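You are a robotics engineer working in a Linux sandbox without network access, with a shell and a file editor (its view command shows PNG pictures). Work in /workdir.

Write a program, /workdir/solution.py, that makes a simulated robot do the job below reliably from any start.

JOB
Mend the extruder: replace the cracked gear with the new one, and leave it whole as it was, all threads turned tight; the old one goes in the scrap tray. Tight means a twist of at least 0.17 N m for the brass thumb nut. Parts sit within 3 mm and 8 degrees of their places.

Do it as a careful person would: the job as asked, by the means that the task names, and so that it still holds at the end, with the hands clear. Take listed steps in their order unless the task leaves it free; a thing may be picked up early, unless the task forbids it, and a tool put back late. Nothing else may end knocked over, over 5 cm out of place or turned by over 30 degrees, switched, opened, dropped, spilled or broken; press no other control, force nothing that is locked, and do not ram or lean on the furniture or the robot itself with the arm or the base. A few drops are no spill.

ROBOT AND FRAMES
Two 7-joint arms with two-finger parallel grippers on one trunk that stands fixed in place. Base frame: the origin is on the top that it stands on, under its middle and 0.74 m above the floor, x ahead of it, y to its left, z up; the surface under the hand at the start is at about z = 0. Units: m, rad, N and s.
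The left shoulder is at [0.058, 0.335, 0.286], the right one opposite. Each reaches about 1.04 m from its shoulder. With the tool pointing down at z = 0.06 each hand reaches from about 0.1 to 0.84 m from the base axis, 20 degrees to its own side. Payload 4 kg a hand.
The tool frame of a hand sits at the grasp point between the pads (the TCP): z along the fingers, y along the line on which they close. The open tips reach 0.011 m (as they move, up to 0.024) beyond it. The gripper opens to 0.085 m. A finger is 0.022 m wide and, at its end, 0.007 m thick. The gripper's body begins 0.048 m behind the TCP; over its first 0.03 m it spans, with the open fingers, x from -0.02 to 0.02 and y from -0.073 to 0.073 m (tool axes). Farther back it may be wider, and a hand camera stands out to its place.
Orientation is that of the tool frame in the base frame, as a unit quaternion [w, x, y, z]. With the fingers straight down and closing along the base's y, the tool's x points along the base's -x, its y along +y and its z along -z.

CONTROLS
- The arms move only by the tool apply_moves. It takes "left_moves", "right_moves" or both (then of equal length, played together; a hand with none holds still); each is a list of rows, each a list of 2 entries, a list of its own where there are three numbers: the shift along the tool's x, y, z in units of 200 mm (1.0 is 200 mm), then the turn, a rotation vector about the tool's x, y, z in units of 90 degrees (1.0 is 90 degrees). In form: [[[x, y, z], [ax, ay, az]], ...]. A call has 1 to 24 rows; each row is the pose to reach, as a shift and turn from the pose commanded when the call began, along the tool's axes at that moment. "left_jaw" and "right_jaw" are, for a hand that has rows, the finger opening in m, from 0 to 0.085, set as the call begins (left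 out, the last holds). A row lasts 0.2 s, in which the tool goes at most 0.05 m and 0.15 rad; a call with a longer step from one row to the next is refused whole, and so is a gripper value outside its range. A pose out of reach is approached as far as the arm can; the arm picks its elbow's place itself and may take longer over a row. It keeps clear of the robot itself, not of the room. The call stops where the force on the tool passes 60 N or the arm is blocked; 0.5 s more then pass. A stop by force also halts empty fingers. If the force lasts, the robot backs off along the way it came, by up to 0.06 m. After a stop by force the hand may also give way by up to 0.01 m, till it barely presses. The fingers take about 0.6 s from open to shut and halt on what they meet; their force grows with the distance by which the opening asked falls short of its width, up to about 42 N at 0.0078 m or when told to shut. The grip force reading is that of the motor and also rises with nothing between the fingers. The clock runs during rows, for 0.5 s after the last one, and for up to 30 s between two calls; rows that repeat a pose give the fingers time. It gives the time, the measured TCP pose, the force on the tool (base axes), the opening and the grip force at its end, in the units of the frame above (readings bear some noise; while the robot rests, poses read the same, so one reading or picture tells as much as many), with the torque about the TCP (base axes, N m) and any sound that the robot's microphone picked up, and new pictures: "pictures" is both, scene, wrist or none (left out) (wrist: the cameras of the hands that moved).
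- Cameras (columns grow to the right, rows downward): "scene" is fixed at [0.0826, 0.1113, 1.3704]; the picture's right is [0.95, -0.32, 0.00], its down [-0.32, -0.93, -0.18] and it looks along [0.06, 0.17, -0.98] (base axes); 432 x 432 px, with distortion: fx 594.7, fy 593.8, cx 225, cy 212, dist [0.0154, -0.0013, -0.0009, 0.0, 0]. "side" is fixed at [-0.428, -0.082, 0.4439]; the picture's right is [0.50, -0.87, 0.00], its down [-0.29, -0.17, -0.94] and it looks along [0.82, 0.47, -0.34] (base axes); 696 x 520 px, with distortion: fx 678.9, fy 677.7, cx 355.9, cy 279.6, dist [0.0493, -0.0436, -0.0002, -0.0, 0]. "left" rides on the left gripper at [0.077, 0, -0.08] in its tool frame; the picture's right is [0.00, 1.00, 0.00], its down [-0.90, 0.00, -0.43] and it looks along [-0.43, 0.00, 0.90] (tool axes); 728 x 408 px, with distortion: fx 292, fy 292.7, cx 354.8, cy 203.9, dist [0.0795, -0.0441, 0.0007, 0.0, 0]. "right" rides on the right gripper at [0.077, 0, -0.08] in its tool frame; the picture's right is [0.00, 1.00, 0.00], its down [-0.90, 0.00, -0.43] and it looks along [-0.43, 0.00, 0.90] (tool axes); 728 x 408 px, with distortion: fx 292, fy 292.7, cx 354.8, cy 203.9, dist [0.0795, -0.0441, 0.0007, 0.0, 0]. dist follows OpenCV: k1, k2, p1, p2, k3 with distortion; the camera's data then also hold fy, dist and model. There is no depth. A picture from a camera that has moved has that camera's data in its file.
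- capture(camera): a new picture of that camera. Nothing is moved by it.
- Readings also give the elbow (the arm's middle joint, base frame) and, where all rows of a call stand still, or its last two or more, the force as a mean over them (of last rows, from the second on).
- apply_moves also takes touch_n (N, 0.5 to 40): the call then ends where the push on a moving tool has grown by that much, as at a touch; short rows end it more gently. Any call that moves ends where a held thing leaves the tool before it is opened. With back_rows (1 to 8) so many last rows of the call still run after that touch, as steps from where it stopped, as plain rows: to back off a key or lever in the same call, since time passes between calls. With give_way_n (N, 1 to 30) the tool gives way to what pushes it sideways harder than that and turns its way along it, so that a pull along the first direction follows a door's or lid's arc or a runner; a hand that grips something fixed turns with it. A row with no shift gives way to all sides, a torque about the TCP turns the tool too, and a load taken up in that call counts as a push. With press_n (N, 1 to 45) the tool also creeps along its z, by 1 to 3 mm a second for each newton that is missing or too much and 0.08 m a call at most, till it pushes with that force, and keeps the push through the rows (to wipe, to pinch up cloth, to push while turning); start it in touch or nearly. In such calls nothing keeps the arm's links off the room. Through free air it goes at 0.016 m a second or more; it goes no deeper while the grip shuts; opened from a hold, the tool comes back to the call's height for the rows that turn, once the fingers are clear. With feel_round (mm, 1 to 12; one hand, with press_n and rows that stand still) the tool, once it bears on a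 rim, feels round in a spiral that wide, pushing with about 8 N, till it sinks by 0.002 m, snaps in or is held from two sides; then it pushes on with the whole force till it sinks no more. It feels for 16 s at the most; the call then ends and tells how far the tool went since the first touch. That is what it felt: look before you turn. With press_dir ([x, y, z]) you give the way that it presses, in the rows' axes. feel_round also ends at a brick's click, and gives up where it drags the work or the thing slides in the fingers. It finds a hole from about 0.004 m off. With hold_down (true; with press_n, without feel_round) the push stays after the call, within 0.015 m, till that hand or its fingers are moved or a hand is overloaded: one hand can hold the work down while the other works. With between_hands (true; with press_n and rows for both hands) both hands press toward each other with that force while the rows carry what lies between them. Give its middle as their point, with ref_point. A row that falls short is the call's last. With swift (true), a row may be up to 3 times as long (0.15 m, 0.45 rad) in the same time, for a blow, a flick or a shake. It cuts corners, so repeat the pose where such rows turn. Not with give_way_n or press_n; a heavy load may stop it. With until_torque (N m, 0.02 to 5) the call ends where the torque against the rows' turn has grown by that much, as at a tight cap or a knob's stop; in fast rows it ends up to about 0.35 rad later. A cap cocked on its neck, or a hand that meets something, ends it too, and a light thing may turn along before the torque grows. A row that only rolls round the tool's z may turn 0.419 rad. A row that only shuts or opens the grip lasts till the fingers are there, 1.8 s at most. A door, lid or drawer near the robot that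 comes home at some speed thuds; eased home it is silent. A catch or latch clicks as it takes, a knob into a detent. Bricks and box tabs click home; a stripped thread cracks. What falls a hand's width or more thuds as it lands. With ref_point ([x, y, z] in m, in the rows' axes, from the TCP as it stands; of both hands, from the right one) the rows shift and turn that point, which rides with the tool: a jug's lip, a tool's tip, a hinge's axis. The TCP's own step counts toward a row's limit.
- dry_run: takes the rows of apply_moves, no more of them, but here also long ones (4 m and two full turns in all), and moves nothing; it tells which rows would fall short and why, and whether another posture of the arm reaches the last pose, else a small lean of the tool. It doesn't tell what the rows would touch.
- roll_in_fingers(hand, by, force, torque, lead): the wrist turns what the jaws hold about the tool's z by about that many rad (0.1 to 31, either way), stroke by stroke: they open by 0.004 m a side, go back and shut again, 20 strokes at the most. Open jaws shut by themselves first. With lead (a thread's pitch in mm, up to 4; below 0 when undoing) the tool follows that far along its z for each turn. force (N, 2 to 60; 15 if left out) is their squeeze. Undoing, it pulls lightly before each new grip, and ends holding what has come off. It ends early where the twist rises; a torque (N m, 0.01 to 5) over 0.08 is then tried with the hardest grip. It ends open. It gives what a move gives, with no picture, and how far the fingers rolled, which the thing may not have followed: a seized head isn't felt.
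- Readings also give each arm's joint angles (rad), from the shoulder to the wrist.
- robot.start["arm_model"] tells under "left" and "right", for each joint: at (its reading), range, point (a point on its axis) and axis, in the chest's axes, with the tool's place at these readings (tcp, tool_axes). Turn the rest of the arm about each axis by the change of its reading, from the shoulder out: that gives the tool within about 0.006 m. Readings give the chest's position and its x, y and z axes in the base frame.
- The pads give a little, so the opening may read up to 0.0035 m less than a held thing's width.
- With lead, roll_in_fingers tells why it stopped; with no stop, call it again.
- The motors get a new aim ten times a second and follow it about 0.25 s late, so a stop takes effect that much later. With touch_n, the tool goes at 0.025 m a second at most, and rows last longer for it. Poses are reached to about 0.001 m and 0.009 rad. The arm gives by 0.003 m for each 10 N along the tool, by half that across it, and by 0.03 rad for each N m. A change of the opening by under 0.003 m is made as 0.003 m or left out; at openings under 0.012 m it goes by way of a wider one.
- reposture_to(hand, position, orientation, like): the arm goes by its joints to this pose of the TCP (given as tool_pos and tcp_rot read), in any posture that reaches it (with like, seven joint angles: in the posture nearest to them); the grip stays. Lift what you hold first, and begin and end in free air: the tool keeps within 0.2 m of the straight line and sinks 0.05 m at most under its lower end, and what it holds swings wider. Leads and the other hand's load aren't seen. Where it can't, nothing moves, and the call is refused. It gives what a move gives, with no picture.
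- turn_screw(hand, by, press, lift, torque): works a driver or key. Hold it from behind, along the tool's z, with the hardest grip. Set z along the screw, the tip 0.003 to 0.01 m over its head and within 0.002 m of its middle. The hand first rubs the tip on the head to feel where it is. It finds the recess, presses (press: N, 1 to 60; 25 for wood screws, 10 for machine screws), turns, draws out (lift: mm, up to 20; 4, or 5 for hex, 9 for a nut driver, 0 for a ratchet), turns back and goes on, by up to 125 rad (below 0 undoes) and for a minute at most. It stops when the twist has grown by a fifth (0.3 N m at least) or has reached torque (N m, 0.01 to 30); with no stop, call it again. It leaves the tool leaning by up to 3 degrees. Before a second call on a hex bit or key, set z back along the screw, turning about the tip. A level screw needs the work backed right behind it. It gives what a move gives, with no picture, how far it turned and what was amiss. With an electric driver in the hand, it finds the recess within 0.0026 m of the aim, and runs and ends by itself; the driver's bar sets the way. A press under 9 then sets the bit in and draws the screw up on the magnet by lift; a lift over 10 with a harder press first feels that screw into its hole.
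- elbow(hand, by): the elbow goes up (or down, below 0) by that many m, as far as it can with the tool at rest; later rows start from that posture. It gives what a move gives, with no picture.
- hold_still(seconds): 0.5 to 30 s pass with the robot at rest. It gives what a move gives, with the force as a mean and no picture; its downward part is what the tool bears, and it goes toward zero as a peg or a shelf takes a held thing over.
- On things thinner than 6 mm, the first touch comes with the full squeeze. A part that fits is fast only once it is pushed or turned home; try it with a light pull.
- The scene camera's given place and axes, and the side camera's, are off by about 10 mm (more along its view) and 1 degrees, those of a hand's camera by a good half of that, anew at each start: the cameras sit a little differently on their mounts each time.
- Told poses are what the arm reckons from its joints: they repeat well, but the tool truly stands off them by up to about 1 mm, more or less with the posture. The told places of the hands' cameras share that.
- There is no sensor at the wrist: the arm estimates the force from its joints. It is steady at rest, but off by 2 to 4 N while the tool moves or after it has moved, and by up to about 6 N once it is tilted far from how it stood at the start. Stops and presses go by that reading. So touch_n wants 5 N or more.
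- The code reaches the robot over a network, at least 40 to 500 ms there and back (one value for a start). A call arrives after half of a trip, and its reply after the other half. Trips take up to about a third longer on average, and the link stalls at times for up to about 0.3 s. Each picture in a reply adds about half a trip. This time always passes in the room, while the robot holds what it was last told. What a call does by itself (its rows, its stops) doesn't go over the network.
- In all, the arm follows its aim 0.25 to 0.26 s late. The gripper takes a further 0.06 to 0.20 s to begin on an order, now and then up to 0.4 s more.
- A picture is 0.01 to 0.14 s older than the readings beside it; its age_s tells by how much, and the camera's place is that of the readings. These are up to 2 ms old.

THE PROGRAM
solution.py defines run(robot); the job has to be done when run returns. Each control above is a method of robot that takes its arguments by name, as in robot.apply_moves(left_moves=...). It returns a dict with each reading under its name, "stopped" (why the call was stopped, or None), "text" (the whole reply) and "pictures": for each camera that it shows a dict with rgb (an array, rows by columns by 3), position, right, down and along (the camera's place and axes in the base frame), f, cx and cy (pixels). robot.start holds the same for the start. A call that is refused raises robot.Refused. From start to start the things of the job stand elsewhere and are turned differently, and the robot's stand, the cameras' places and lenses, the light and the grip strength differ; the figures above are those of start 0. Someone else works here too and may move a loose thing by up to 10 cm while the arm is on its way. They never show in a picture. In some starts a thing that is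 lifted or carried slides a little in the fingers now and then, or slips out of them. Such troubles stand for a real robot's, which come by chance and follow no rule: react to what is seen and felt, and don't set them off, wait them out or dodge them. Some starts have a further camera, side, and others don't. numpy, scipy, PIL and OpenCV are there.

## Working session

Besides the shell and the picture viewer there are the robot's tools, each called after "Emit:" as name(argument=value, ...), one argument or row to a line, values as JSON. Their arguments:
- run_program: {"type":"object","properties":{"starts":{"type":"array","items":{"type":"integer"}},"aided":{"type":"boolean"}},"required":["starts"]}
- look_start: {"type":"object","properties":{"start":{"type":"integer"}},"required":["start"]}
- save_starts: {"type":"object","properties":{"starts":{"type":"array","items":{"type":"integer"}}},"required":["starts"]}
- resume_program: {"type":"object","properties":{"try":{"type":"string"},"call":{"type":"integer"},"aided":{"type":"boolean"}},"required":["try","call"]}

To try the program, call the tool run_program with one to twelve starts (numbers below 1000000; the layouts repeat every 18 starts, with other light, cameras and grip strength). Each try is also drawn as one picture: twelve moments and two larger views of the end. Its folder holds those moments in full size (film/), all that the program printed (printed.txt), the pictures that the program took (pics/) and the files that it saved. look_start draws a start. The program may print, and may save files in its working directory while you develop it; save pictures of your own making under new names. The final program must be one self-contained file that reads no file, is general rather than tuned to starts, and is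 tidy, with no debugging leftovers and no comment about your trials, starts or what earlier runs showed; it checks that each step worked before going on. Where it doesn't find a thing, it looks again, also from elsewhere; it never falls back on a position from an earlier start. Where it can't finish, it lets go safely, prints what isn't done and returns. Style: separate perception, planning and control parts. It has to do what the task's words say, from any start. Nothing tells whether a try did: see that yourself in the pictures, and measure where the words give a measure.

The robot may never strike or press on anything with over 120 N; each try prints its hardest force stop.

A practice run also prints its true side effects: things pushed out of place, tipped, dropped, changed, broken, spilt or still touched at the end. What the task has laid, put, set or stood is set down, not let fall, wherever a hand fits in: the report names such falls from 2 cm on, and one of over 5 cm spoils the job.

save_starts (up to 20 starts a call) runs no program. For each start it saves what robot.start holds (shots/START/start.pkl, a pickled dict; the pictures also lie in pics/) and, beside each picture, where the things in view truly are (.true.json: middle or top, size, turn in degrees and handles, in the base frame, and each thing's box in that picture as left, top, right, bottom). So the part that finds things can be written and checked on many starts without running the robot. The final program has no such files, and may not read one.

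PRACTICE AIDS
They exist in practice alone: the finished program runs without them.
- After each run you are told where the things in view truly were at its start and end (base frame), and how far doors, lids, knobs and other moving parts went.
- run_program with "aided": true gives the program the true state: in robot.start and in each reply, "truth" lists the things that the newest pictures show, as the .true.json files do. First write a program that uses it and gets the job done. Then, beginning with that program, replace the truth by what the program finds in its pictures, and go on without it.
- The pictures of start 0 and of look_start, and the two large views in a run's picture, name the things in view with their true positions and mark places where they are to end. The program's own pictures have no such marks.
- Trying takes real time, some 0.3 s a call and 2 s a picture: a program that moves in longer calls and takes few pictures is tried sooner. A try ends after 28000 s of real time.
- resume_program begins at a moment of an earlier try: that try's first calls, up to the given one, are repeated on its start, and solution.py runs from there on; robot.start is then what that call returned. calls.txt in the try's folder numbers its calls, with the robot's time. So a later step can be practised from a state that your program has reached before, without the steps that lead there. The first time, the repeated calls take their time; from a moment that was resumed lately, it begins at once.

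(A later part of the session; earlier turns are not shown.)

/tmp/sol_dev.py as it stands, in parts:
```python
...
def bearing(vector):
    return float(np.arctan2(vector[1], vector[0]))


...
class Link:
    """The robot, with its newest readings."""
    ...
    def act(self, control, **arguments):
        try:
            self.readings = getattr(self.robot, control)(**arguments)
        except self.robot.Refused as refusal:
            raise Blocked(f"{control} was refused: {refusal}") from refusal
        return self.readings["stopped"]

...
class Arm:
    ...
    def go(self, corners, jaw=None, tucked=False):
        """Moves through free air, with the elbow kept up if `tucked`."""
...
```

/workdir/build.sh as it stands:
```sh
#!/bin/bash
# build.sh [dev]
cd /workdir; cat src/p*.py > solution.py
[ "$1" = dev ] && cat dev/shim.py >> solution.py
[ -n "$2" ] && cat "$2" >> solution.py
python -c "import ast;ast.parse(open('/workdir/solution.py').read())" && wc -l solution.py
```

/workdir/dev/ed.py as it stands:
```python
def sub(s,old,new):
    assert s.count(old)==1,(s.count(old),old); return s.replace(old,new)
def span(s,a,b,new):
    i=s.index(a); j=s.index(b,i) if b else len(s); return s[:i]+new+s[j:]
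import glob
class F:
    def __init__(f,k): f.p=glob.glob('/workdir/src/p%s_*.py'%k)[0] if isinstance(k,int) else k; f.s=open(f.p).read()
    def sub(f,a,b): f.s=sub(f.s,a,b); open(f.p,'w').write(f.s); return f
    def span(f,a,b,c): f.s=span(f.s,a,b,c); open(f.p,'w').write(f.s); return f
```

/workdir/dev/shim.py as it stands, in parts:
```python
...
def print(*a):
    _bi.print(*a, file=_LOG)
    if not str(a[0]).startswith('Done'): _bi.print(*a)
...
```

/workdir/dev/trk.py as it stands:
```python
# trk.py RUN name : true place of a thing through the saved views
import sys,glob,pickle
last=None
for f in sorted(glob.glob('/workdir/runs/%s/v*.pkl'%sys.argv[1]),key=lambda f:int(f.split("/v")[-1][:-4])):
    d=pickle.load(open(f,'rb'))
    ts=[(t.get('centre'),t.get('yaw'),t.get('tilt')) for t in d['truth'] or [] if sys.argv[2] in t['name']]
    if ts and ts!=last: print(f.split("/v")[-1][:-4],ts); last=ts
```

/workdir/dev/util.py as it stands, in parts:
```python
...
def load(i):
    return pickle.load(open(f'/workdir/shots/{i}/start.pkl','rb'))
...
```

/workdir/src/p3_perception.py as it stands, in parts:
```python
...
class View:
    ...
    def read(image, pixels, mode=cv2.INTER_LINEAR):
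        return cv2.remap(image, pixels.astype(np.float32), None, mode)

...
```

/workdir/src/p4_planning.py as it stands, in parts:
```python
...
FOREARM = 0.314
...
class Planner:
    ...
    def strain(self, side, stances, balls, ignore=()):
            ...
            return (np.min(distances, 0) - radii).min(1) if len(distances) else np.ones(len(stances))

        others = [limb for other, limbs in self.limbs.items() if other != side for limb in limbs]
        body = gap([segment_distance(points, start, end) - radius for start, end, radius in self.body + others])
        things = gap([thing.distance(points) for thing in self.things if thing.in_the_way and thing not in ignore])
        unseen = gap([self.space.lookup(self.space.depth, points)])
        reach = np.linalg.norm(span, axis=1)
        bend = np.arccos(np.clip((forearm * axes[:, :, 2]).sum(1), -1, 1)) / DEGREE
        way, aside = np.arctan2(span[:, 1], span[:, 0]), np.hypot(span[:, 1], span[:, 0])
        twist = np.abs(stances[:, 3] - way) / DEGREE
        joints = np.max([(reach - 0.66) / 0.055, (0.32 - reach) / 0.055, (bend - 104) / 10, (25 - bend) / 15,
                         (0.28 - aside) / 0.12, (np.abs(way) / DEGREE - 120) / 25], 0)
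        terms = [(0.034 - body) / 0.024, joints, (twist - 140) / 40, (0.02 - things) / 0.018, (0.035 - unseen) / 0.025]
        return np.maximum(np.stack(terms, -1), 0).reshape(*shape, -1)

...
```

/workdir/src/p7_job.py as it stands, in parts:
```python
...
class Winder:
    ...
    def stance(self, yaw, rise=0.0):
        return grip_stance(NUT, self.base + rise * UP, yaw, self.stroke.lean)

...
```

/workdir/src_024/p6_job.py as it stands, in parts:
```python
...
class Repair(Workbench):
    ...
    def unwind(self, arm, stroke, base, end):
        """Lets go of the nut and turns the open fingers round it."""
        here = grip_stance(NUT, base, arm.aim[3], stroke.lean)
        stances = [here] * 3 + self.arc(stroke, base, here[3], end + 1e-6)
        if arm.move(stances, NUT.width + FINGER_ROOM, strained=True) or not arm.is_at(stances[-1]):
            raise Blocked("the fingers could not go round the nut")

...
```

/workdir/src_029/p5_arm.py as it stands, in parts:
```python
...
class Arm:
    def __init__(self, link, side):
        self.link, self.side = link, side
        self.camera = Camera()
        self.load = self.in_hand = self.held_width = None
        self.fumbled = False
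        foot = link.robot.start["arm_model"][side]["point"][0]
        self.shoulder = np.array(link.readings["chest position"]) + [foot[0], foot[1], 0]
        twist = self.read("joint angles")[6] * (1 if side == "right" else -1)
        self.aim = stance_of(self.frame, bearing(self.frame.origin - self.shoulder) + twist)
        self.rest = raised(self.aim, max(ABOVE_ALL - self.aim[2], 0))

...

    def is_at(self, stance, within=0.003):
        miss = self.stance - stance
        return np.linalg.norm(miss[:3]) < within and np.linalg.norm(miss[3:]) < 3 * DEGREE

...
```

```bash
cd /workdir/dev && python trk.py 030_start30 leaflet; python lg.py 030_start30 236 290 | sed -e 's/F\[.*\] q7/q7/' | cut -c1-175 | head -60; grep -l "heard: crack\|crack'" ../runs/*/log.txt
```

```text
010 [([0.403, 0.181, 0.133], -133.0, 0)]
236 [([0.404, 0.182, 0.133], -132.0, 0)]
240 [([0.393, 0.159, 0.133], -133.0, 0)]
274 [([0.399, 0.171, 0.133], -133.0, 0)]
 search new gear reach 0.035 score 0.91 [0.3207 0.4169 0. ]
 locate new gear 0.80 [0.3215 0.4166 0. ] ERR [ 0.5 -0.4 0. ] yaw 0.3 
#237 t404.1 l go<grasp<fetch n2 p[0.3264 0.4182 0.0696] y17.8 l9.6 o0.0248 g0 q7 1.47 e-0.31
#238 t405.9 l descend<close_on<grasp n6 p[0.3261 0.4174 0.0424] y18.4 l9.6 o0.0248 g0 q7 1.44 e-0.31
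#239 t407.1 l set_jaw<close_on<grasp n1 j0.0 p[0.3258 0.4175 0.0423] y18.3 l9.4 o0.0140 g43 q7 1.44 e-0.31
 take_measured new gear 0.61 moved [0.1 0.6 0. ] in hand [ 2.9 -0.6 42.4] ERR [0.8 0.7 0. ] yaw 0.3 
#241 t408.0 l go<fetch<fetch_for n1 p[0.3267 0.4141 0.0817] y17.4 l9.6 o0.0140 g43 q7 1.47 e-0.31
#242 t408.7 l go<fetch<fetch_for n1 p[0.324 0.4194 0.0797] y18.3 l10.1 o0.0140 g43 q7 1.45 e-0.31
#243 t410.5 elbow tuck_elbow<travel<set_down n0 {'hand': 'left', 'by': 0.3} p[0.3239 0.4195 0.0797] y18.3 l10.1 o0.0140 g43 q7 1.45 e-0.31
#244 dry travel<set_down<lay_aside | left hand would fall short: row 3, 4, 5, 6, 7, 8, 9, 10, 11, 12, 13, 14, 15, 16, 17, 18, 19, 20, 21, 22, 23 (row 3: the arm would meet the
#245 dry travel<set_down<lay_aside | left hand would fall short: row 4, 5, 6, 7, 8, 9, 10, 11, 12, 13, 14, 15, 16, 17, 18, 19, 20, 21, 22, 23 (row 4: the arm would meet the ot
#246 dry travel<set_down<lay_aside | left hand would fall short: row 6, 7, 8, 9, 10, 11, 12, 13, 14, 15, 16, 17, 18, 19, 20, 21, 22 (row 6: the arm would meet the other arm; s
#247 dry travel<set_down<lay_aside | left hand would fall short: row 12, 13, 14, 15, 16, 17, 18, 19, 20, 21 (row 12: the arm would meet the robot's body; short by 0.008 m and 
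#249 t423.6 l go<travel<set_down n11 p[0.3335 0.4296 0.2788] y14.5 l9.8 o0.0140 g42 q7 1.43 e-0.28
 TROUBLE Blocked the left hand was held up (out of reach)
#250 t425.4 elbow tuck_elbow<travel<set_down n0 {'hand': 'left', 'by': 0.3} p[0.3336 0.43 0.2786] y14.6 l9.7 o0.0140 g43 q7 1.43 e-0.28
#251 dry travel<set_down<lay_aside | left hand would fall short: row 1, 2, 3, 4, 5, 6, 7, 8, 9, 10, 11, 12, 13, 14, 15, 16, 17, 18, 19, 20, 21, 22, 23, 24 (row 1: the arm woul
#252 dry travel<set_down<lay_aside | left hand would fall short: row 10, 11, 12, 13, 14, 15, 16, 17, 18, 19, 20 (row 10: the arm would meet the robot's body; short by 0.018 m 
#253 dry travel<set_down<lay_aside | left hand would fall short: row 11, 12, 13, 14, 15, 16, 17, 18, 19, 20, 21, 22 (row 11: the arm would meet the robot's body; short by 0.02
#254 dry travel<set_down<lay_aside | left hand would fall short: row 11, 12, 13, 14, 15, 16, 17, 18, 19, 20, 21 (row 11: the arm would meet the robot's body; short by 0.021 m 
#255 dry travel<set_down<lay_aside | left hand would fall short: row 10, 11, 12, 13, 14, 15, 16, 17, 18, 19, 20, 21 (row 10: the arm would meet the robot's body; short by 0.06
#257 t437.0 l go<travel<set_down n13 p[0.3277 0.3705 0.3228] y-25.0 l9.8 o0.0140 g43 q7 1.62 e-0.27
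#258 t440.4 elbow tuck_elbow<go<travel n0 {'hand': 'left', 'by': 0.3} p[0.3279 0.3712 0.323 ] y-24.7 l9.9 o0.0140 g43 q7 0.63 e-0.04
#259 t443.8 l go<travel<set_down n12 p[0.1404 0.0565 0.3273] y10.3 l9.6 o0.0140 g43 q7 -1.18 e-0.01
#260 t446.9 l go<travel<set_down n12 p[ 0.2016 -0.1043 0.0826] y-42.4 l9.6 o0.0140 g42 q7 -0.06 e-0.09
#261 t448.0 elbow tuck_elbow<go<travel n0 {'hand': 'left', 'by': 0.3} p[ 0.2016 -0.1041 0.0825] y-42.2 l9.7 o0.0140 g43 q7 -0.12 e-0.07
#262 t450.6 l descend<set_down<lay_aside n10 p[ 0.2017 -0.104 0.0421] y-42.2 l9.1 o0.0136 g43 q7 -0.02 e-0.09 STOP row 10 (left hand): touch
#263 t451.7 l set_jaw<release<set_down n1 j0.025 p[ 0.2016 -0.104 0.042 ] y-42.2 l9.1 o0.0248 g0 q7 -0.02 e-0.09
#264 t452.7 l go<set_down<lay_aside n2 p[ 0.2021 -0.1038 0.1126] y-42.1 l9.0 o0.0248 g0 q7 -0.07 e-0.09
#265 t454.3 elbow tuck_elbow<retire<ready n0 {'hand': 'left', 'by': 0.3} p[ 0.202 -0.1042 0.1127] y-42.2 l9.1 o0.0248 g0 q7 -0.31 e-0.02
#267 t458.4 l go<retire<ready n11 p[0.2163 0.1859 0.2582] y-15.4 l4.7 o0.0248 g0 q7 -0.48 e0.03
#268 t460.9 l go<retire<ready n10 p[0.2274 0.4606 0.3662] y0.1 l6.1 o0.0248 g0 q7 -0.21 e0.22
#269 t463.7 elbow tuck_elbow<go<retire n0 {'hand': 'left', 'by': 0.3} p[0.2276 0.4597 0.3661] y0.2 l6.2 o0.0248 g0 q7 0.46 e0.04
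#270 t467.0 l go<retire<ready n10 p[0.0617 0.8103 0.3413] y-0.1 l0.2 o0.0248 g0 q7 1.05 e0.16
#271 t469.5 elbow tuck_elbow<go<retire n0 {'hand': 'left', 'by': 0.3} p[0.0618 0.8103 0.3413] y-0.2 l0.2 o0.0248 g0 q7 1.45 e0.04
#273 t473.1 r go<travel<hover n14 j0.025 p[ 0.1986 -0.1013 0.1096] y58.7 l0.4 o0.0241 g0 q7 0.21 e0.03
 search new gear reach 0.035 score 0.99 [ 0.1974 -0.1012 0. ]
 locate new gear 0.80 [ 0.1982 -0.1005 0. ] ERR [ 0.2 1.5 -0. ] yaw -0.5 
#275 t474.1 r go<grasp<fetch n2 p[ 0.1986 -0.1008 0.0659] y58.7 l-0.3 o0.0241 g0 q7 0.31 e0.03
#276 t475.9 r descend<close_on<grasp n6 p[ 0.198 -0.0999 0.0389] y58.7 l-0.1 o0.0241 g0 q7 0.36 e0.02
#277 t477.2 r set_jaw<close_on<grasp n1 j0.0 p[ 0.1979 -0.0995 0.0392] y58.7 l-0.0 o0.0133 g43 q7 0.35 e0.02
 take_measured new gear 0.52 moved [0. 0.4 0. ] in hand [-0.4 -0.2 39.2] ERR [ 0.6 1.3 -0. ] yaw 1.4 
#279 t478.0 r go<fetch<fetch_for n1 p[ 0.1979 -0.0997 0.0793] y58.7 l-0.0 o0.0133 g43 q7 0.27 e0.03
#281 t480.7 r go<travel<put_on n10 p[0.0786 0.1796 0.1406] y27.7 l0.2 o0.0133 g43 q7 -0.76 e0.07
 in hand new gear 0.42 change [-0.2 0. 0.3] tilt 0.1 ERR [-1. 1.4 -0.3] yaw 1.3 
#283 t481.9 r go<put_on<fit_new_gear n1 p[0.0804 0.1784 0.1161] y28.2 l-0.1 o0.0133 g42 q7 -0.73 e0.07
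#284 t484.5 r descend<put_on<fit_new_gear n9 p[0.0794 0.1784 0.0779] y27.9 l0.1 o0.0133 g43 q7 -0.72 e0.07 STOP row 9: touch
#285 t485.4 r set_jaw<release<put_on n1 j0.0243 p[0.0794 0.1784 0.0778] y27.9 l0.1 o0.0241 g0 q7 -0.72 e0.07
#286 t486.2 r go<put_on<fit_new_gear n1 p[0.0787 0.1793 0.1083] y27.9 l-0.0 o0.0241 g0 q7 -0.75 e0.07
 sits_at new gear 0.58 moved [-0.1 -0.4 0. ] in hand [-0.5 0.9 69.3] ERR [-0.4 0.4 -0. ] yaw 0.2 
=== step 7 begins after call 287
#289 t488.9 r go<travel<hover n8 j0.047 p[0.1114 0.1013 0.1111] y88.9 l-0.0 o0.0473 g0 q7 0.21 e0.02
#290 t491.0 r go<travel<hover n8 j0.047 p[0.1457 0.0245 0.1133] y150.3 l0.1 o0.0473 g0 q7 1.20 e-0.02
```

```bash
cd /workdir/dev && python lg.py 030_start30 218 236 | sed -e 's/F\[.*\] q7/q7/' | cut -c1-175 | head -30; grep -n "^2[34][0-9]\b\|^ *2[34][0-9][ :.]" ../runs/030_start30/calls.txt | cut -c1-260 | sed -n 1,7p; for r in ../runs/030_*; do echo $r $(grep -oE " e-?0\.(1[6-9]|[23][0-9])" $r/log.txt | tr -d '\n'); done
```

```text
#218 t384.7 elbow tuck_elbow<travel<set_down n0 {'hand': 'left', 'by': 0.3} p[0.3786 0.5665 0.1195] y-59.9 l-0.2 o0.0140 g43 q7 2.56 e-0.21
#220 t385.7 l go<travel<set_down n2 p[0.4003 0.5371 0.0829] y-59.0 l0.4 o0.0140 g43 q7 2.51 e-0.21
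#221 t386.8 elbow tuck_elbow<go<travel n0 {'hand': 'left', 'by': 0.3} p[0.4007 0.5371 0.0831] y-58.7 l0.3 o0.0140 g42 q7 2.44 e-0.19
#222 t389.4 l descend<set_down<discard n10 p[0.401 0.5378 0.0435] y-58.7 l0.3 o0.0140 g43 q7 2.56 e-0.21 STOP row 10 (left hand): touch
#223 t390.4 l descend<set_down<discard n2 p[0.4012 0.5374 0.0435] y-58.7 l0.3 o0.0140 g43 q7 2.56 e-0.21 STOP row 2 (left hand): touch
#224 t391.4 l set_jaw<release<set_down n1 j0.025 p[0.4011 0.5374 0.0435] y-58.7 l0.3 o0.0248 g0 q7 2.56 e-0.21
#225 t393.1 l go<set_down<discard n2 p[0.4009 0.5383 0.1133] y-58.7 l0.3 o0.0248 g0 q7 2.44 e-0.21
#226 t394.4 elbow tuck_elbow<travel<travel_to_any n0 {'hand': 'left', 'by': 0.3} p[0.4008 0.5381 0.1129] y-58.7 l0.2 o0.0248 g0 q7 2.33 e-0.17
#228 t395.4 l go<travel<travel_to_any n2 p[0.3785 0.5758 0.1603] y-59.2 l-0.2 o0.0248 g0 q7 2.48 e-0.20
#229 t396.3 elbow tuck_elbow<go<travel n0 {'hand': 'left', 'by': 0.3} p[0.3786 0.5758 0.16 ] y-59.2 l-0.1 o0.0248 g0 q7 2.48 e-0.20
 search scrap tray reach 0.13 score 0.93 [0.3966 0.5395 0. ] ERR [-3.4 2.5 0. ] yaw -1.1 
 search gear reach 0.04 score 1.00 [0.401 0.5373 0.004 ]
=== step 6 begins after call 230
#231 t397.8 elbow tuck_elbow<travel<hover n0 {'hand': 'left', 'by': 0.3} p[0.3786 0.5758 0.1601] y-59.2 l-0.1 o0.0248 g0 q7 2.48 e-0.20
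#233 t401.4 l go<travel<hover n10 j0.025 p[0.3279 0.4128 0.1134] y17.9 l9.6 o0.0248 g0 q7 1.49 e-0.30
#234 t402.2 l go<travel<hover n1 p[0.3246 0.4175 0.1092] y18.0 l10.6 o0.0248 g0 q7 1.49 e-0.30
#235 t403.0 elbow tuck_elbow<go<travel n0 {'hand': 'left', 'by': 0.3} p[0.3245 0.4175 0.1091] y17.9 l10.6 o0.0248 g0 q7 1.49 e-0.30
 search new gear reach 0.035 score 0.91 [0.3207 0.4169 0. ]
 locate new gear 0.80 [0.3215 0.4166 0. ] ERR [ 0.5 -0.4 0. ] yaw 0.3 
230:230 396.3 s capture
231:231 397.8 s elbow
232:232 397.9 s dry_run
233:233 401.4 s apply_moves
234:234 402.2 s apply_moves
235:235 403.0 s elbow
236:236 403.1 s capture
../runs/030_start18 e-0.17 e-0.19 e-0.17 e-0.18 e-0.19 e-0.17 e-0.17 e-0.17 e-0.17 e-0.17 e-0.17 e-0.18 e-0.18 e-0.17 e-0.20 e-0.17 e-0.19 e-0.19 e-0.19 e-0.19 e-0.17 e-0.19 e-0.19 e-0.18 e-0.18 e-0.19 e-0.17 e-0.19 e-0.23 e-0.19 e-0.19 e-0.19 e-0.19 e-0.17 e-0.17 e-0.23 e-0.20 e-0.20 e-0.16
../runs/030_start24 e-0.21 e-0.21 e-0.21 e-0.21 e-0.21 e-0.21 e-0.21 e-0.21 e-0.21 e-0.21 e-0.21 e-0.21 e-0.21 e-0.21 e-0.21 e-0.21 e-0.21 e-0.21 e-0.21 e-0.21 e-0.21 e-0.21 e-0.19 e-0.21 e-0.20 e-0.20 e-0.20 e-0.20 e-0.25 e-0.20 e-0.22 e-0.21 e-0.21 e-0.21 e-0.21 e-0.21 e-0.21 e-0.22 e-0.20 e-0.20 e-0.20 e-0.25 e-0.20 e-0.20 e-0.20 e-0.17 e-0.17 e-0.25 e-0.21 e-0.21 e-0.21 e-0.21 e-0.21 e-0.21 e-0.21 e-0.21 e-0.21 e-0.21 e-0.21 e-0.21 e-0.21 e-0.21 e-0.21 e-0.22 e-0.22 e-0.16 e-0.22 e-0.20 e-0.17 e-0.16
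../runs/030_start30 e-0.21 e-0.20 e-0.20 e-0.20 e-0.20 e-0.20 e-0.18 e-0.20 e-0.18 e-0.20 e-0.19 e-0.18 e-0.18 e-0.21 e-0.21 e-0.21 e-0.21 e-0.19 e-0.21 e-0.21 e-0.21 e-0.21 e-0.17 e-0.20 e-0.20 e-0.20 e-0.30 e-0.30 e-0.30 e-0.31 e-0.31 e-0.31 e-0.31 e-0.31 e-0.31 e-0.28 e-0.28 e-0.27 e0.22 e0.16 e-0.24 e-0.20 e-0.19 e-0.19 e-0.19 e-0.19 e-0.21 e-0.20 e-0.20 e-0.20 e-0.19 e-0.20 e-0.20 e-0.24 e-0.20 e-0.20 e-0.20 e-0.18 e-0.18 e-0.25 e-0.22 e-0.21 e-0.18 e-0.17
../runs/030_start31 e-0.20 e-0.20 e-0.22 e-0.21 e-0.22 e-0.19 e-0.19 e-0.19 e-0.19 e-0.19 e-0.21 e-0.21 e-0.20 e-0.16 e-0.18 e-0.18 e-0.20 e-0.21 e-0.21 e-0.21 e-0.21 e-0.22 e-0.21 e-0.19 e-0.20 e-0.20 e-0.21 e-0.18 e-0.17 e-0.17 e-0.23 e-0.19 e-0.19 e-0.22 e-0.16 e-0.16 e-0.16 e-0.20 e-0.17 e-0.17
../runs/030_start32 e-0.17 e-0.17 e-0.17 e-0.17 e-0.17 e-0.17 e-0.17 e-0.17 e-0.17 e-0.16 e-0.16 e-0.17 e-0.16 e-0.16 e-0.17 e-0.17 e-0.17 e-0.17 e-0.17 e-0.17 e-0.17 e-0.17 e-0.17 e-0.17 e-0.17 e-0.17 e-0.17 e-0.16 e-0.22 e-0.16 e-0.16 e-0.16 e-0.16
../runs/030_start34 e-0.21 e-0.21 e-0.20 e-0.20 e-0.20 e-0.20 e-0.20 e-0.20 e-0.20 e-0.20 e-0.20 e-0.20 e-0.20 e-0.20 e-0.20 e-0.19 e-0.19 e-0.19 e-0.19 e-0.21 e-0.19 e-0.19 e-0.19 e-0.20 e-0.21 e-0.21 e-0.21 e-0.21 e-0.21 e-0.21 e-0.21 e-0.19 e-0.20 e-0.20 e-0.20 e-0.20 e-0.20 e-0.20 e-0.21 e-0.19 e-0.24 e-0.19 e-0.19 e-0.19 e-0.16 e-0.16 e-0.24 e-0.20 e-0.20 e-0.21 e-0.20 e-0.20 e-0.20 e-0.20 e-0.20 e-0.20 e-0.20 e-0.21 e-0.21 e-0.21 e-0.21 e-0.20 e-0.21 e-0.21
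../runs/030_start35 e-0.16 e-0.16 e-0.16 e-0.16 e-0.16 e-0.16 e-0.16 e-0.16 e-0.19 e-0.19 e-0.19 e-0.18 e-0.18 e-0.20 e-0.20 e-0.18 e-0.20 e-0.20 e-0.19 e-0.20 e-0.20 e-0.21 e-0.19 e-0.20 e-0.19 e-0.19 e-0.19 e-0.20 e-0.20 e-0.20 e-0.18 e-0.18 e-0.20 e-0.19 e-0.23 e-0.19 e-0.19 e-0.19 e-0.16 e-0.16 e-0.22 e-0.19 e-0.19 e-0.19 e-0.16 e-0.16 e-0.16 e-0.19
../runs/030_start43 e-0.20 e-0.19 e-0.20 e-0.20 e-0.20 e-0.20 e-0.20 e-0.20 e-0.19 e-0.19 e-0.19 e-0.19 e-0.19 e-0.17 e-0.20 e-0.21 e-0.20 e-0.21 e-0.20 e-0.21 e-0.21 e-0.21 e-0.21 e-0.19 e-0.21 e-0.18 e-0.24 e-0.17 e-0.24 e-0.18 e-0.18 e-0.18 e-0.16 e-0.16 e-0.23 e-0.20 e-0.19
```

```bash
cd /workdir/dev && python lg.py 030_start30 145 218 | grep -E "^#[0-9]+ t[0-9.]+ (l|elbow)|dry" | sed -e 's/F\[.*\] q7/q7/' -e "s/n0 {.*}//" -e 's/ o0.*q7/ q7/' | cut -c1-135 | awk 'NR<8 || NR>28' | head -40
```

```text
#152 t299.8 elbow tuck_elbow<go<travel  p[0.0781 0.1789 0.148 ] y28.1 l0.0 q7 -0.86 e0.04
#169 t324.4 l go<travel<hover n13 j0.025 p[0.2669 0.5126 0.3288] y89.0 l0.1 q7 -0.82 e0.00
#170 t328.1 l go<travel<hover n12 j0.025 p[0.3392 0.2427 0.3041] y3.7 l0.1 q7 -0.35 e0.00
#171 t331.2 l go<travel<hover n12 j0.025 p[0.121 0.0576 0.1452] y25.4 l-0.1 q7 -1.10 e-0.14
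#172 t333.2 elbow tuck_elbow<go<travel  p[0.1211 0.0581 0.145 ] y25.3 l-0.1 q7 -1.48 e-0.06
#173 t336.2 l go<travel<hover n12 j0.025 p[ 0.122 -0.063 0.1095] y-66.1 l-0.1 q7 0.14 e-0.08
#174 t337.3 elbow tuck_elbow<go<travel  p[ 0.1222 -0.0628 0.1098] y-65.9 l-0.2 q7 0.02 e-0.05
#212 t374.8 elbow tuck_elbow<travel<travel_to_any  p[ 0.1235 -0.0622 0.0796] y-66.0 l0.0 q7 0.13 e-0.07
#214 t379.2 l go<travel<travel_to_any n11 p[0.263 0.2041 0.1563] y-62.8 l-0.1 q7 0.81 e-0.05
#215 t382.7 l go<travel<travel_to_any n11 p[0.3787 0.5666 0.1195] y-59.9 l-0.2 q7 2.56 e-0.21
#216 t383.7 elbow tuck_elbow<go<travel  p[0.3787 0.5665 0.1195] y-59.9 l-0.2 q7 2.56 e-0.21
#218 t384.7 elbow tuck_elbow<travel<set_down  p[0.3786 0.5665 0.1195] y-59.9 l-0.2 q7 2.56 e-0.21
```

```bash
cd /workdir && cat > solution.py <<'E'
import numpy as np
def run(robot):
    def show(tag,r): print(tag, r['left_joint angles'], r['left_elbow'], r['left_tool_pos'], r['text'].split('\n')[0][:300])
    show('start',robot.start)
    for by in (0.3,0.1,0.05,0.02,-0.03,0.3):
        try: r=robot.elbow(hand='left',by=by); show(by,r)
        except robot.Refused as e: print('refused',by,e)
    print([l for l in r['text'].split('\n') if not l.startswith(('left_','right_','chest'))])
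    q=np.array(r['left_joint angles']); like=q.copy(); like[[2,4]]=0; like[0]=0.63; like[6]=1.68
    try:
        r=robot.reposture_to(hand='left',position=[0.3786,0.5665,0.2],orientation=r['left_tcp_rot'],like=like.tolist()); show('repost',r); print(r['t'])
    except robot.Refused as e: print('refused',e)
E
```

```text
(no output)
```

Emit:
resume_program(
  try="030_start30",
  call=215,
  aided=true,
)

```text
start 30: the program ran to its end; ended at 389 s after 7 calls; force stops 0; side effects: ex worn is still touched; picture: runs/031_start30/film.png
truly, at the start (base frame, m): gear middle [0.321, 0.417, 0.013], turned 56.0 degrees; idler bridge middle [0.085, 0.183, 0.055], turned -136.0 degrees; brass thumb nut middle [0.125, 0.222, 0.078], turned -136.0 degrees; brass thumb nut middle [0.044, 0.145, 0.078], turned -136.0 degrees; cracked gear middle [0.079, 0.178, 0.052], turned -136.0 degrees; tray top [0.4, 0.537, 0.004], turned -117.0 degrees; leaflet middle [0.403, 0.181, 0.133], turned -133.0 degrees; scrap tray middle [0.4, 0.537, 0.015], turned -117.0 degrees
truly, at the end (base frame, m): gear middle [0.321, 0.417, 0.013], turned 56.0 degrees; idler bridge middle [0.145, 0.024, 0.017], turned 150.0 degrees; brass thumb nut middle [0.205, 0.283, 0.007], turned -153.0 degrees; brass thumb nut middle [-0.035, 0.223, 0.007], turned -119.0 degrees; cracked gear middle [0.379, 0.565, 0.093], turned -154.0 degrees; tray top [0.4, 0.537, 0.004], turned -117.0 degrees; scrap tray middle [0.4, 0.537, 0.015], turned -117.0 degrees; leaflet middle [0.403, 0.181, 0.133], turned -133.0 degrees
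start [-3.061, -0.778, -1.915, 1.927, -0.85, 1.084, 2.562] [0.358, 0.2921, 0.5811] [0.3787, 0.5664, 0.1195] t: 382.7
0.3 [-3.061, -0.778, -1.915, 1.927, -0.85, 1.084, 2.562] [0.358, 0.2921, 0.5811] [0.3787, 0.5663, 0.1195] t: 383.7
0.1 [-3.061, -0.778, -1.915, 1.927, -0.85, 1.084, 2.562] [0.358, 0.2921, 0.5811] [0.3786, 0.5663, 0.1195] t: 384.5
0.05 [-3.061, -0.778, -1.915, 1.927, -0.85, 1.084, 2.562] [0.358, 0.2921, 0.5811] [0.3786, 0.5663, 0.1195] t: 385.4
0.02 [-3.061, -0.778, -1.915, 1.927, -0.85, 1.084, 2.562] [0.358, 0.2921, 0.5811] [0.3786, 0.5663, 0.1195] t: 386.2
-0.03 [-3.016, -0.88, -1.772, 1.927, -0.949, 1.197, 2.655] [0.3838, 0.2761, 0.5489] [0.3784, 0.566, 0.1195] t: 387.3
0.3 [-3.058, -0.782, -1.906, 1.93, -0.855, 1.086, 2.566] [0.3581, 0.2909, 0.5799] [0.3782, 0.5658, 0.1197] t: 388.4
['t: 388.4', 'left hand out of reach, approached as far as the arm can: row 1']
refused it found no way there; nothing moved
```

```bash
cd /workdir && python - <<'E'
import pickle,numpy as np
for i in [0,1,2,3,4,5,6,7,8,9,10,11,12,13,14,16,17]:
    d=pickle.load(open('/workdir/shots/%d/start.pkl'%i,'rb'))
    print(i,*[(np.round(d[s+'_joint angles'],1).tolist(),np.round(d[s+'_tool_pos'],2).tolist()) for s in ('left','right')])
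E
cd dev; python lg.py 030_start30 0 12 | sed -e 's/F\[.*\] q7/q7/' | cut -c1-150 | grep -v search
```

```text
0 ([-0.4, 0.3, 0.4, 1.3, -0.1, 1.6, -2.3], [0.39, 0.6, 0.38]) ([0.8, 0.4, -0.0, 1.5, 0.0, 1.3, 2.3], [0.38, 0.0, 0.28])
1 ([-0.3, 0.4, 0.5, 1.4, -0.2, 1.4, -2.3], [0.44, 0.61, 0.3]) ([0.9, 0.5, 0.0, 1.0, -0.0, 1.7, 2.2], [0.37, 0.07, 0.38])
2 ([-0.4, 0.3, 0.4, 1.5, -0.1, 1.4, -2.4], [0.41, 0.58, 0.32]) ([0.8, 0.4, 0.0, 1.2, -0.0, 1.6, 2.3], [0.38, 0.02, 0.37])
3 ([0.4, 0.1, 0.9, 1.7, -0.1, 1.4, -2.6], [0.4, 0.45, 0.33]) ([0.8, 0.4, 0.0, 1.4, -0.0, 1.4, 2.3], [0.38, 0.02, 0.3])
4 ([0.1, 0.2, 0.6, 1.6, -0.1, 1.3, -2.6], [0.41, 0.48, 0.32]) ([0.8, 0.4, 0.0, 1.4, -0.0, 1.3, 2.3], [0.38, 0.02, 0.29])
5 ([-0.1, 0.4, 0.6, 1.3, -0.2, 1.4, -2.4], [0.48, 0.56, 0.31]) ([0.9, 0.5, -0.0, 1.1, 0.0, 1.6, 2.2], [0.37, 0.07, 0.35])
6 ([-0.1, 0.4, 0.6, 1.3, -0.2, 1.5, -2.4], [0.47, 0.56, 0.33]) ([0.9, 0.4, 0.0, 1.2, 0.0, 1.6, 2.3], [0.37, 0.04, 0.35])
7 ([-0.0, 0.1, 0.6, 1.7, -0.1, 1.4, -2.5], [0.37, 0.51, 0.33]) ([0.8, 0.4, 0.0, 1.2, 0.0, 1.5, 2.3], [0.38, 0.02, 0.34])
8 ([-0.2, 0.3, 0.5, 1.4, -0.1, 1.5, -2.4], [0.41, 0.56, 0.35]) ([0.8, 0.4, 0.0, 1.3, 0.0, 1.4, 2.3], [0.38, 0.02, 0.33])
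9 ([0.0, 0.2, 0.5, 1.6, -0.1, 1.4, -2.6], [0.41, 0.47, 0.34]) ([0.9, 0.4, 0.0, 1.4, 0.0, 1.3, 2.3], [0.37, 0.03, 0.28])
10 ([-0.1, 0.2, 0.6, 1.5, -0.1, 1.4, -2.5], [0.4, 0.53, 0.34]) ([0.8, 0.4, 0.0, 1.3, 0.0, 1.4, 2.3], [0.38, 0.02, 0.32])
11 ([-0.2, 0.2, 0.5, 1.6, -0.1, 1.3, -2.4], [0.37, 0.56, 0.32]) ([0.8, 0.4, 0.0, 1.4, -0.0, 1.4, 2.3], [0.38, 0.01, 0.32])
12 ([0.3, 0.2, 0.8, 1.6, -0.2, 1.4, -2.6], [0.42, 0.46, 0.33]) ([0.9, 0.5, 0.1, 1.3, -0.0, 1.4, 2.3], [0.37, 0.06, 0.3])
13 ([-0.5, 0.4, 0.3, 1.4, -0.1, 1.3, -2.4], [0.44, 0.61, 0.27]) ([0.9, 0.4, 0.0, 1.3, -0.0, 1.4, 2.3], [0.37, 0.05, 0.32])
14 ([-0.4, 0.3, 0.4, 1.3, -0.1, 1.5, -2.3], [0.41, 0.62, 0.35]) ([0.9, 0.5, -0.0, 1.2, 0.0, 1.5, 2.2], [0.37, 0.06, 0.32])
16 ([0.0, 0.2, 0.5, 1.5, -0.1, 1.5, -2.7], [0.42, 0.46, 0.37]) ([0.9, 0.4, 0.0, 1.2, -0.0, 1.6, 2.3], [0.38, 0.02, 0.36])
17 ([-0.1, 0.3, 0.6, 1.6, -0.2, 1.3, -2.5], [0.42, 0.53, 0.3]) ([0.9, 0.5, 0.0, 1.2, -0.0, 1.5, 2.3], [0.37, 0.07, 0.33])
=== step 0 begins after call 0
#1 t0.8 l go<survey n1 p[0.3764 0.5011 0.3403] y-179.9 l0.1 o0.0851 g0 q7 -2.56 e-0.02
#2 t1.5 r go<survey n1 p[0.3729 0.0481 0.3529] y-179.8 l0.1 o0.0851 g0 q7 2.27 e-0.01
#5 t6.4 l go<retire<ready n12 p[0.0618 0.8104 0.341 ] y-179.9 l0.1 o0.0851 g0 q7 -1.26 e-0.09
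#6 t8.2 elbow tuck_elbow<go<retire n0 {'hand': 'left', 'by': 0.3} p[0.0614 0.8104 0.3416] y-179.9 l0.0 o0.0851 g0 q7 -1.46 e-0.03
#9 t10.8 r go<travel<travel_to_any n8 p[0.1004 0.1806 0.3401] y177.2 l0.3 o0.0851 g0 q7 1.57 e-0.02
 locate extruder 0.72 [0.08 0.1909 0.0087] ERR [-4.7 7.8 8.7] yaw 0.0 
```

```bash
cd /workdir/dev && cat > e3.py <<'E'
from ed import *
f=F(4)
f.sub('''        way, aside = np.arctan2(span[:, 1], span[:, 0]), np.hypot(span[:, 1], span[:, 0])
''','''        way = np.arctan2(span[:, 1], span[:, 0])
        elbow_ahead = np.hypot(*span[:, :2].T) - FOREARM * np.hypot(*forearm[:, :2].T)
''')
f.sub("(0.28 - aside) / 0.12,","(0.14 - elbow_ahead) / 0.11,")
f=F(5)
f.sub('''    def is_at(self''','''    def unwind(self):
        """If the upper arm has come to be twisted by half a turn, takes the plain posture again. Needs free air."""
        joints = self.read("joint angles")
        if abs(joints[2]) > np.pi / 2:
            way = bearing(self.wrist - self.shoulder)
            plain = [way, 0.4, 0.0, joints[3], 0.0, joints[5], self.twist_sense * (self.stance[3] - way)]
            self.link.act("reposture_to", hand=self.side, position=self.read("tool_pos").tolist(),
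                          orientation=self.read("tcp_rot").tolist(), like=np.array(plain).tolist())

    def is_at(self''')
f.sub('''        twist = self.read("joint angles")[6] * (1 if side == "right" else -1)
''','''        self.twist_sense = 1 if side == "right" else -1
        twist = self.twist_sense * self.read("joint angles")[6]
''')
f.sub("plain = [way,","plain = [self.twist_sense * way,")
E
python e3.py; cd ..; cat > /tmp/r.py <<'E'
def _run(robot):
    robot.start.setdefault('arm_model', {s: dict(point=[[0.06, y, -0.128]]) for s, y in (('left', .33), ('right', -.33))})
    arm=Arm(Link(robot),'left')
    arm.go([np.array([0.35,0.68,0.3,-0.5,0]),np.array([0.06,0.81,0.34,0,0])],tucked=True)
    print(arm.read('joint angles'),arm.read('elbow'),arm.link.readings['t'])
    try: arm.unwind()
    except Blocked as e: print(e)
    print(arm.read('joint angles'),arm.read('elbow'),arm.stance,arm.link.readings['t'])
E
./build.sh dev /tmp/r.py
```

```text
2692 solution.py
```

Emit:
resume_program(
  try="030_start30",
  call=215,
  aided=true,
)

```text
start 30: the program crashed; ended at 384 s after 1 calls; force stops 0; side effects: ex worn is still touched; picture: runs/032_start30/film.png
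truly, at the start (base frame, m): gear middle [0.321, 0.417, 0.013], turned 56.0 degrees; idler bridge middle [0.085, 0.183, 0.055], turned -136.0 degrees; brass thumb nut middle [0.125, 0.222, 0.078], turned -136.0 degrees; brass thumb nut middle [0.044, 0.145, 0.078], turned -136.0 degrees; cracked gear middle [0.079, 0.178, 0.052], turned -136.0 degrees; tray top [0.4, 0.537, 0.004], turned -117.0 degrees; leaflet middle [0.403, 0.181, 0.133], turned -133.0 degrees; scrap tray middle [0.4, 0.537, 0.015], turned -117.0 degrees
truly, at the end (base frame, m): gear middle [0.321, 0.417, 0.013], turned 56.0 degrees; idler bridge middle [0.145, 0.024, 0.017], turned 150.0 degrees; brass thumb nut middle [0.205, 0.283, 0.007], turned -153.0 degrees; brass thumb nut middle [-0.035, 0.223, 0.007], turned -119.0 degrees; cracked gear middle [0.37, 0.603, 0.154], turned -144.0 degrees; tray top [0.4, 0.537, 0.004], turned -117.0 degrees; scrap tray middle [0.4, 0.537, 0.015], turned -117.0 degrees; leaflet middle [0.403, 0.181, 0.133], turned -133.0 degrees
(1) TROUBLE Blocked the left hand was held up (out of reach)
(1) real 8 s, cpu 0 s, calls 1, pictures 0
Traceback (most recent call last):
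  File "solution.py", line 2668, in run
    try: _run(_Robot(robot))
         ~~~~^^^^^^^^^^^^^^^
  File "solution.py", line 2688, in _run
    arm.go([np.array([0.35,0.68,0.3,-0.5,0]),np.array([0.06,0.81,0.34,0,0])],tucked=True)
    ~~~~~~^^^^^^^^^^^^^^^^^^^^^^^^^^^^^^^^^^^^^^^^^^^^^^^^^^^^^^^^^^^^^^^^^^^^^^^^^^^^^^^
  File "solution.py", line 1497, in go
    raise Blocked(f"the {self.side} hand was held up ({stopped or 'out of reach'})")
<run_path>.Blocked: the left hand was held up (out of reach)
```

```bash
cd /workdir && ls && wc -l src/* && cat build.sh && cp -r src src_032
```

```text
build.sh
dev
pics
runs
shots
solution.py
src
src_024
src_028
src_029
start0
   172 src/p1_geometry.py
   151 src/p2_parts.py
   458 src/p3_perception.py
   546 src/p4_planning.py
   244 src/p5_arm.py
   510 src/p6_bench.py
   443 src/p7_job.py
  2524 total
#!/bin/bash
# build.sh [dev]
cd /workdir; cat src/p*.py > solution.py
[ "$1" = dev ] && cat dev/shim.py >> solution.py
[ -n "$2" ] && cat "$2" >> solution.py
python -c "import ast;ast.parse(open('/workdir/solution.py').read())" && wc -l solution.py
```

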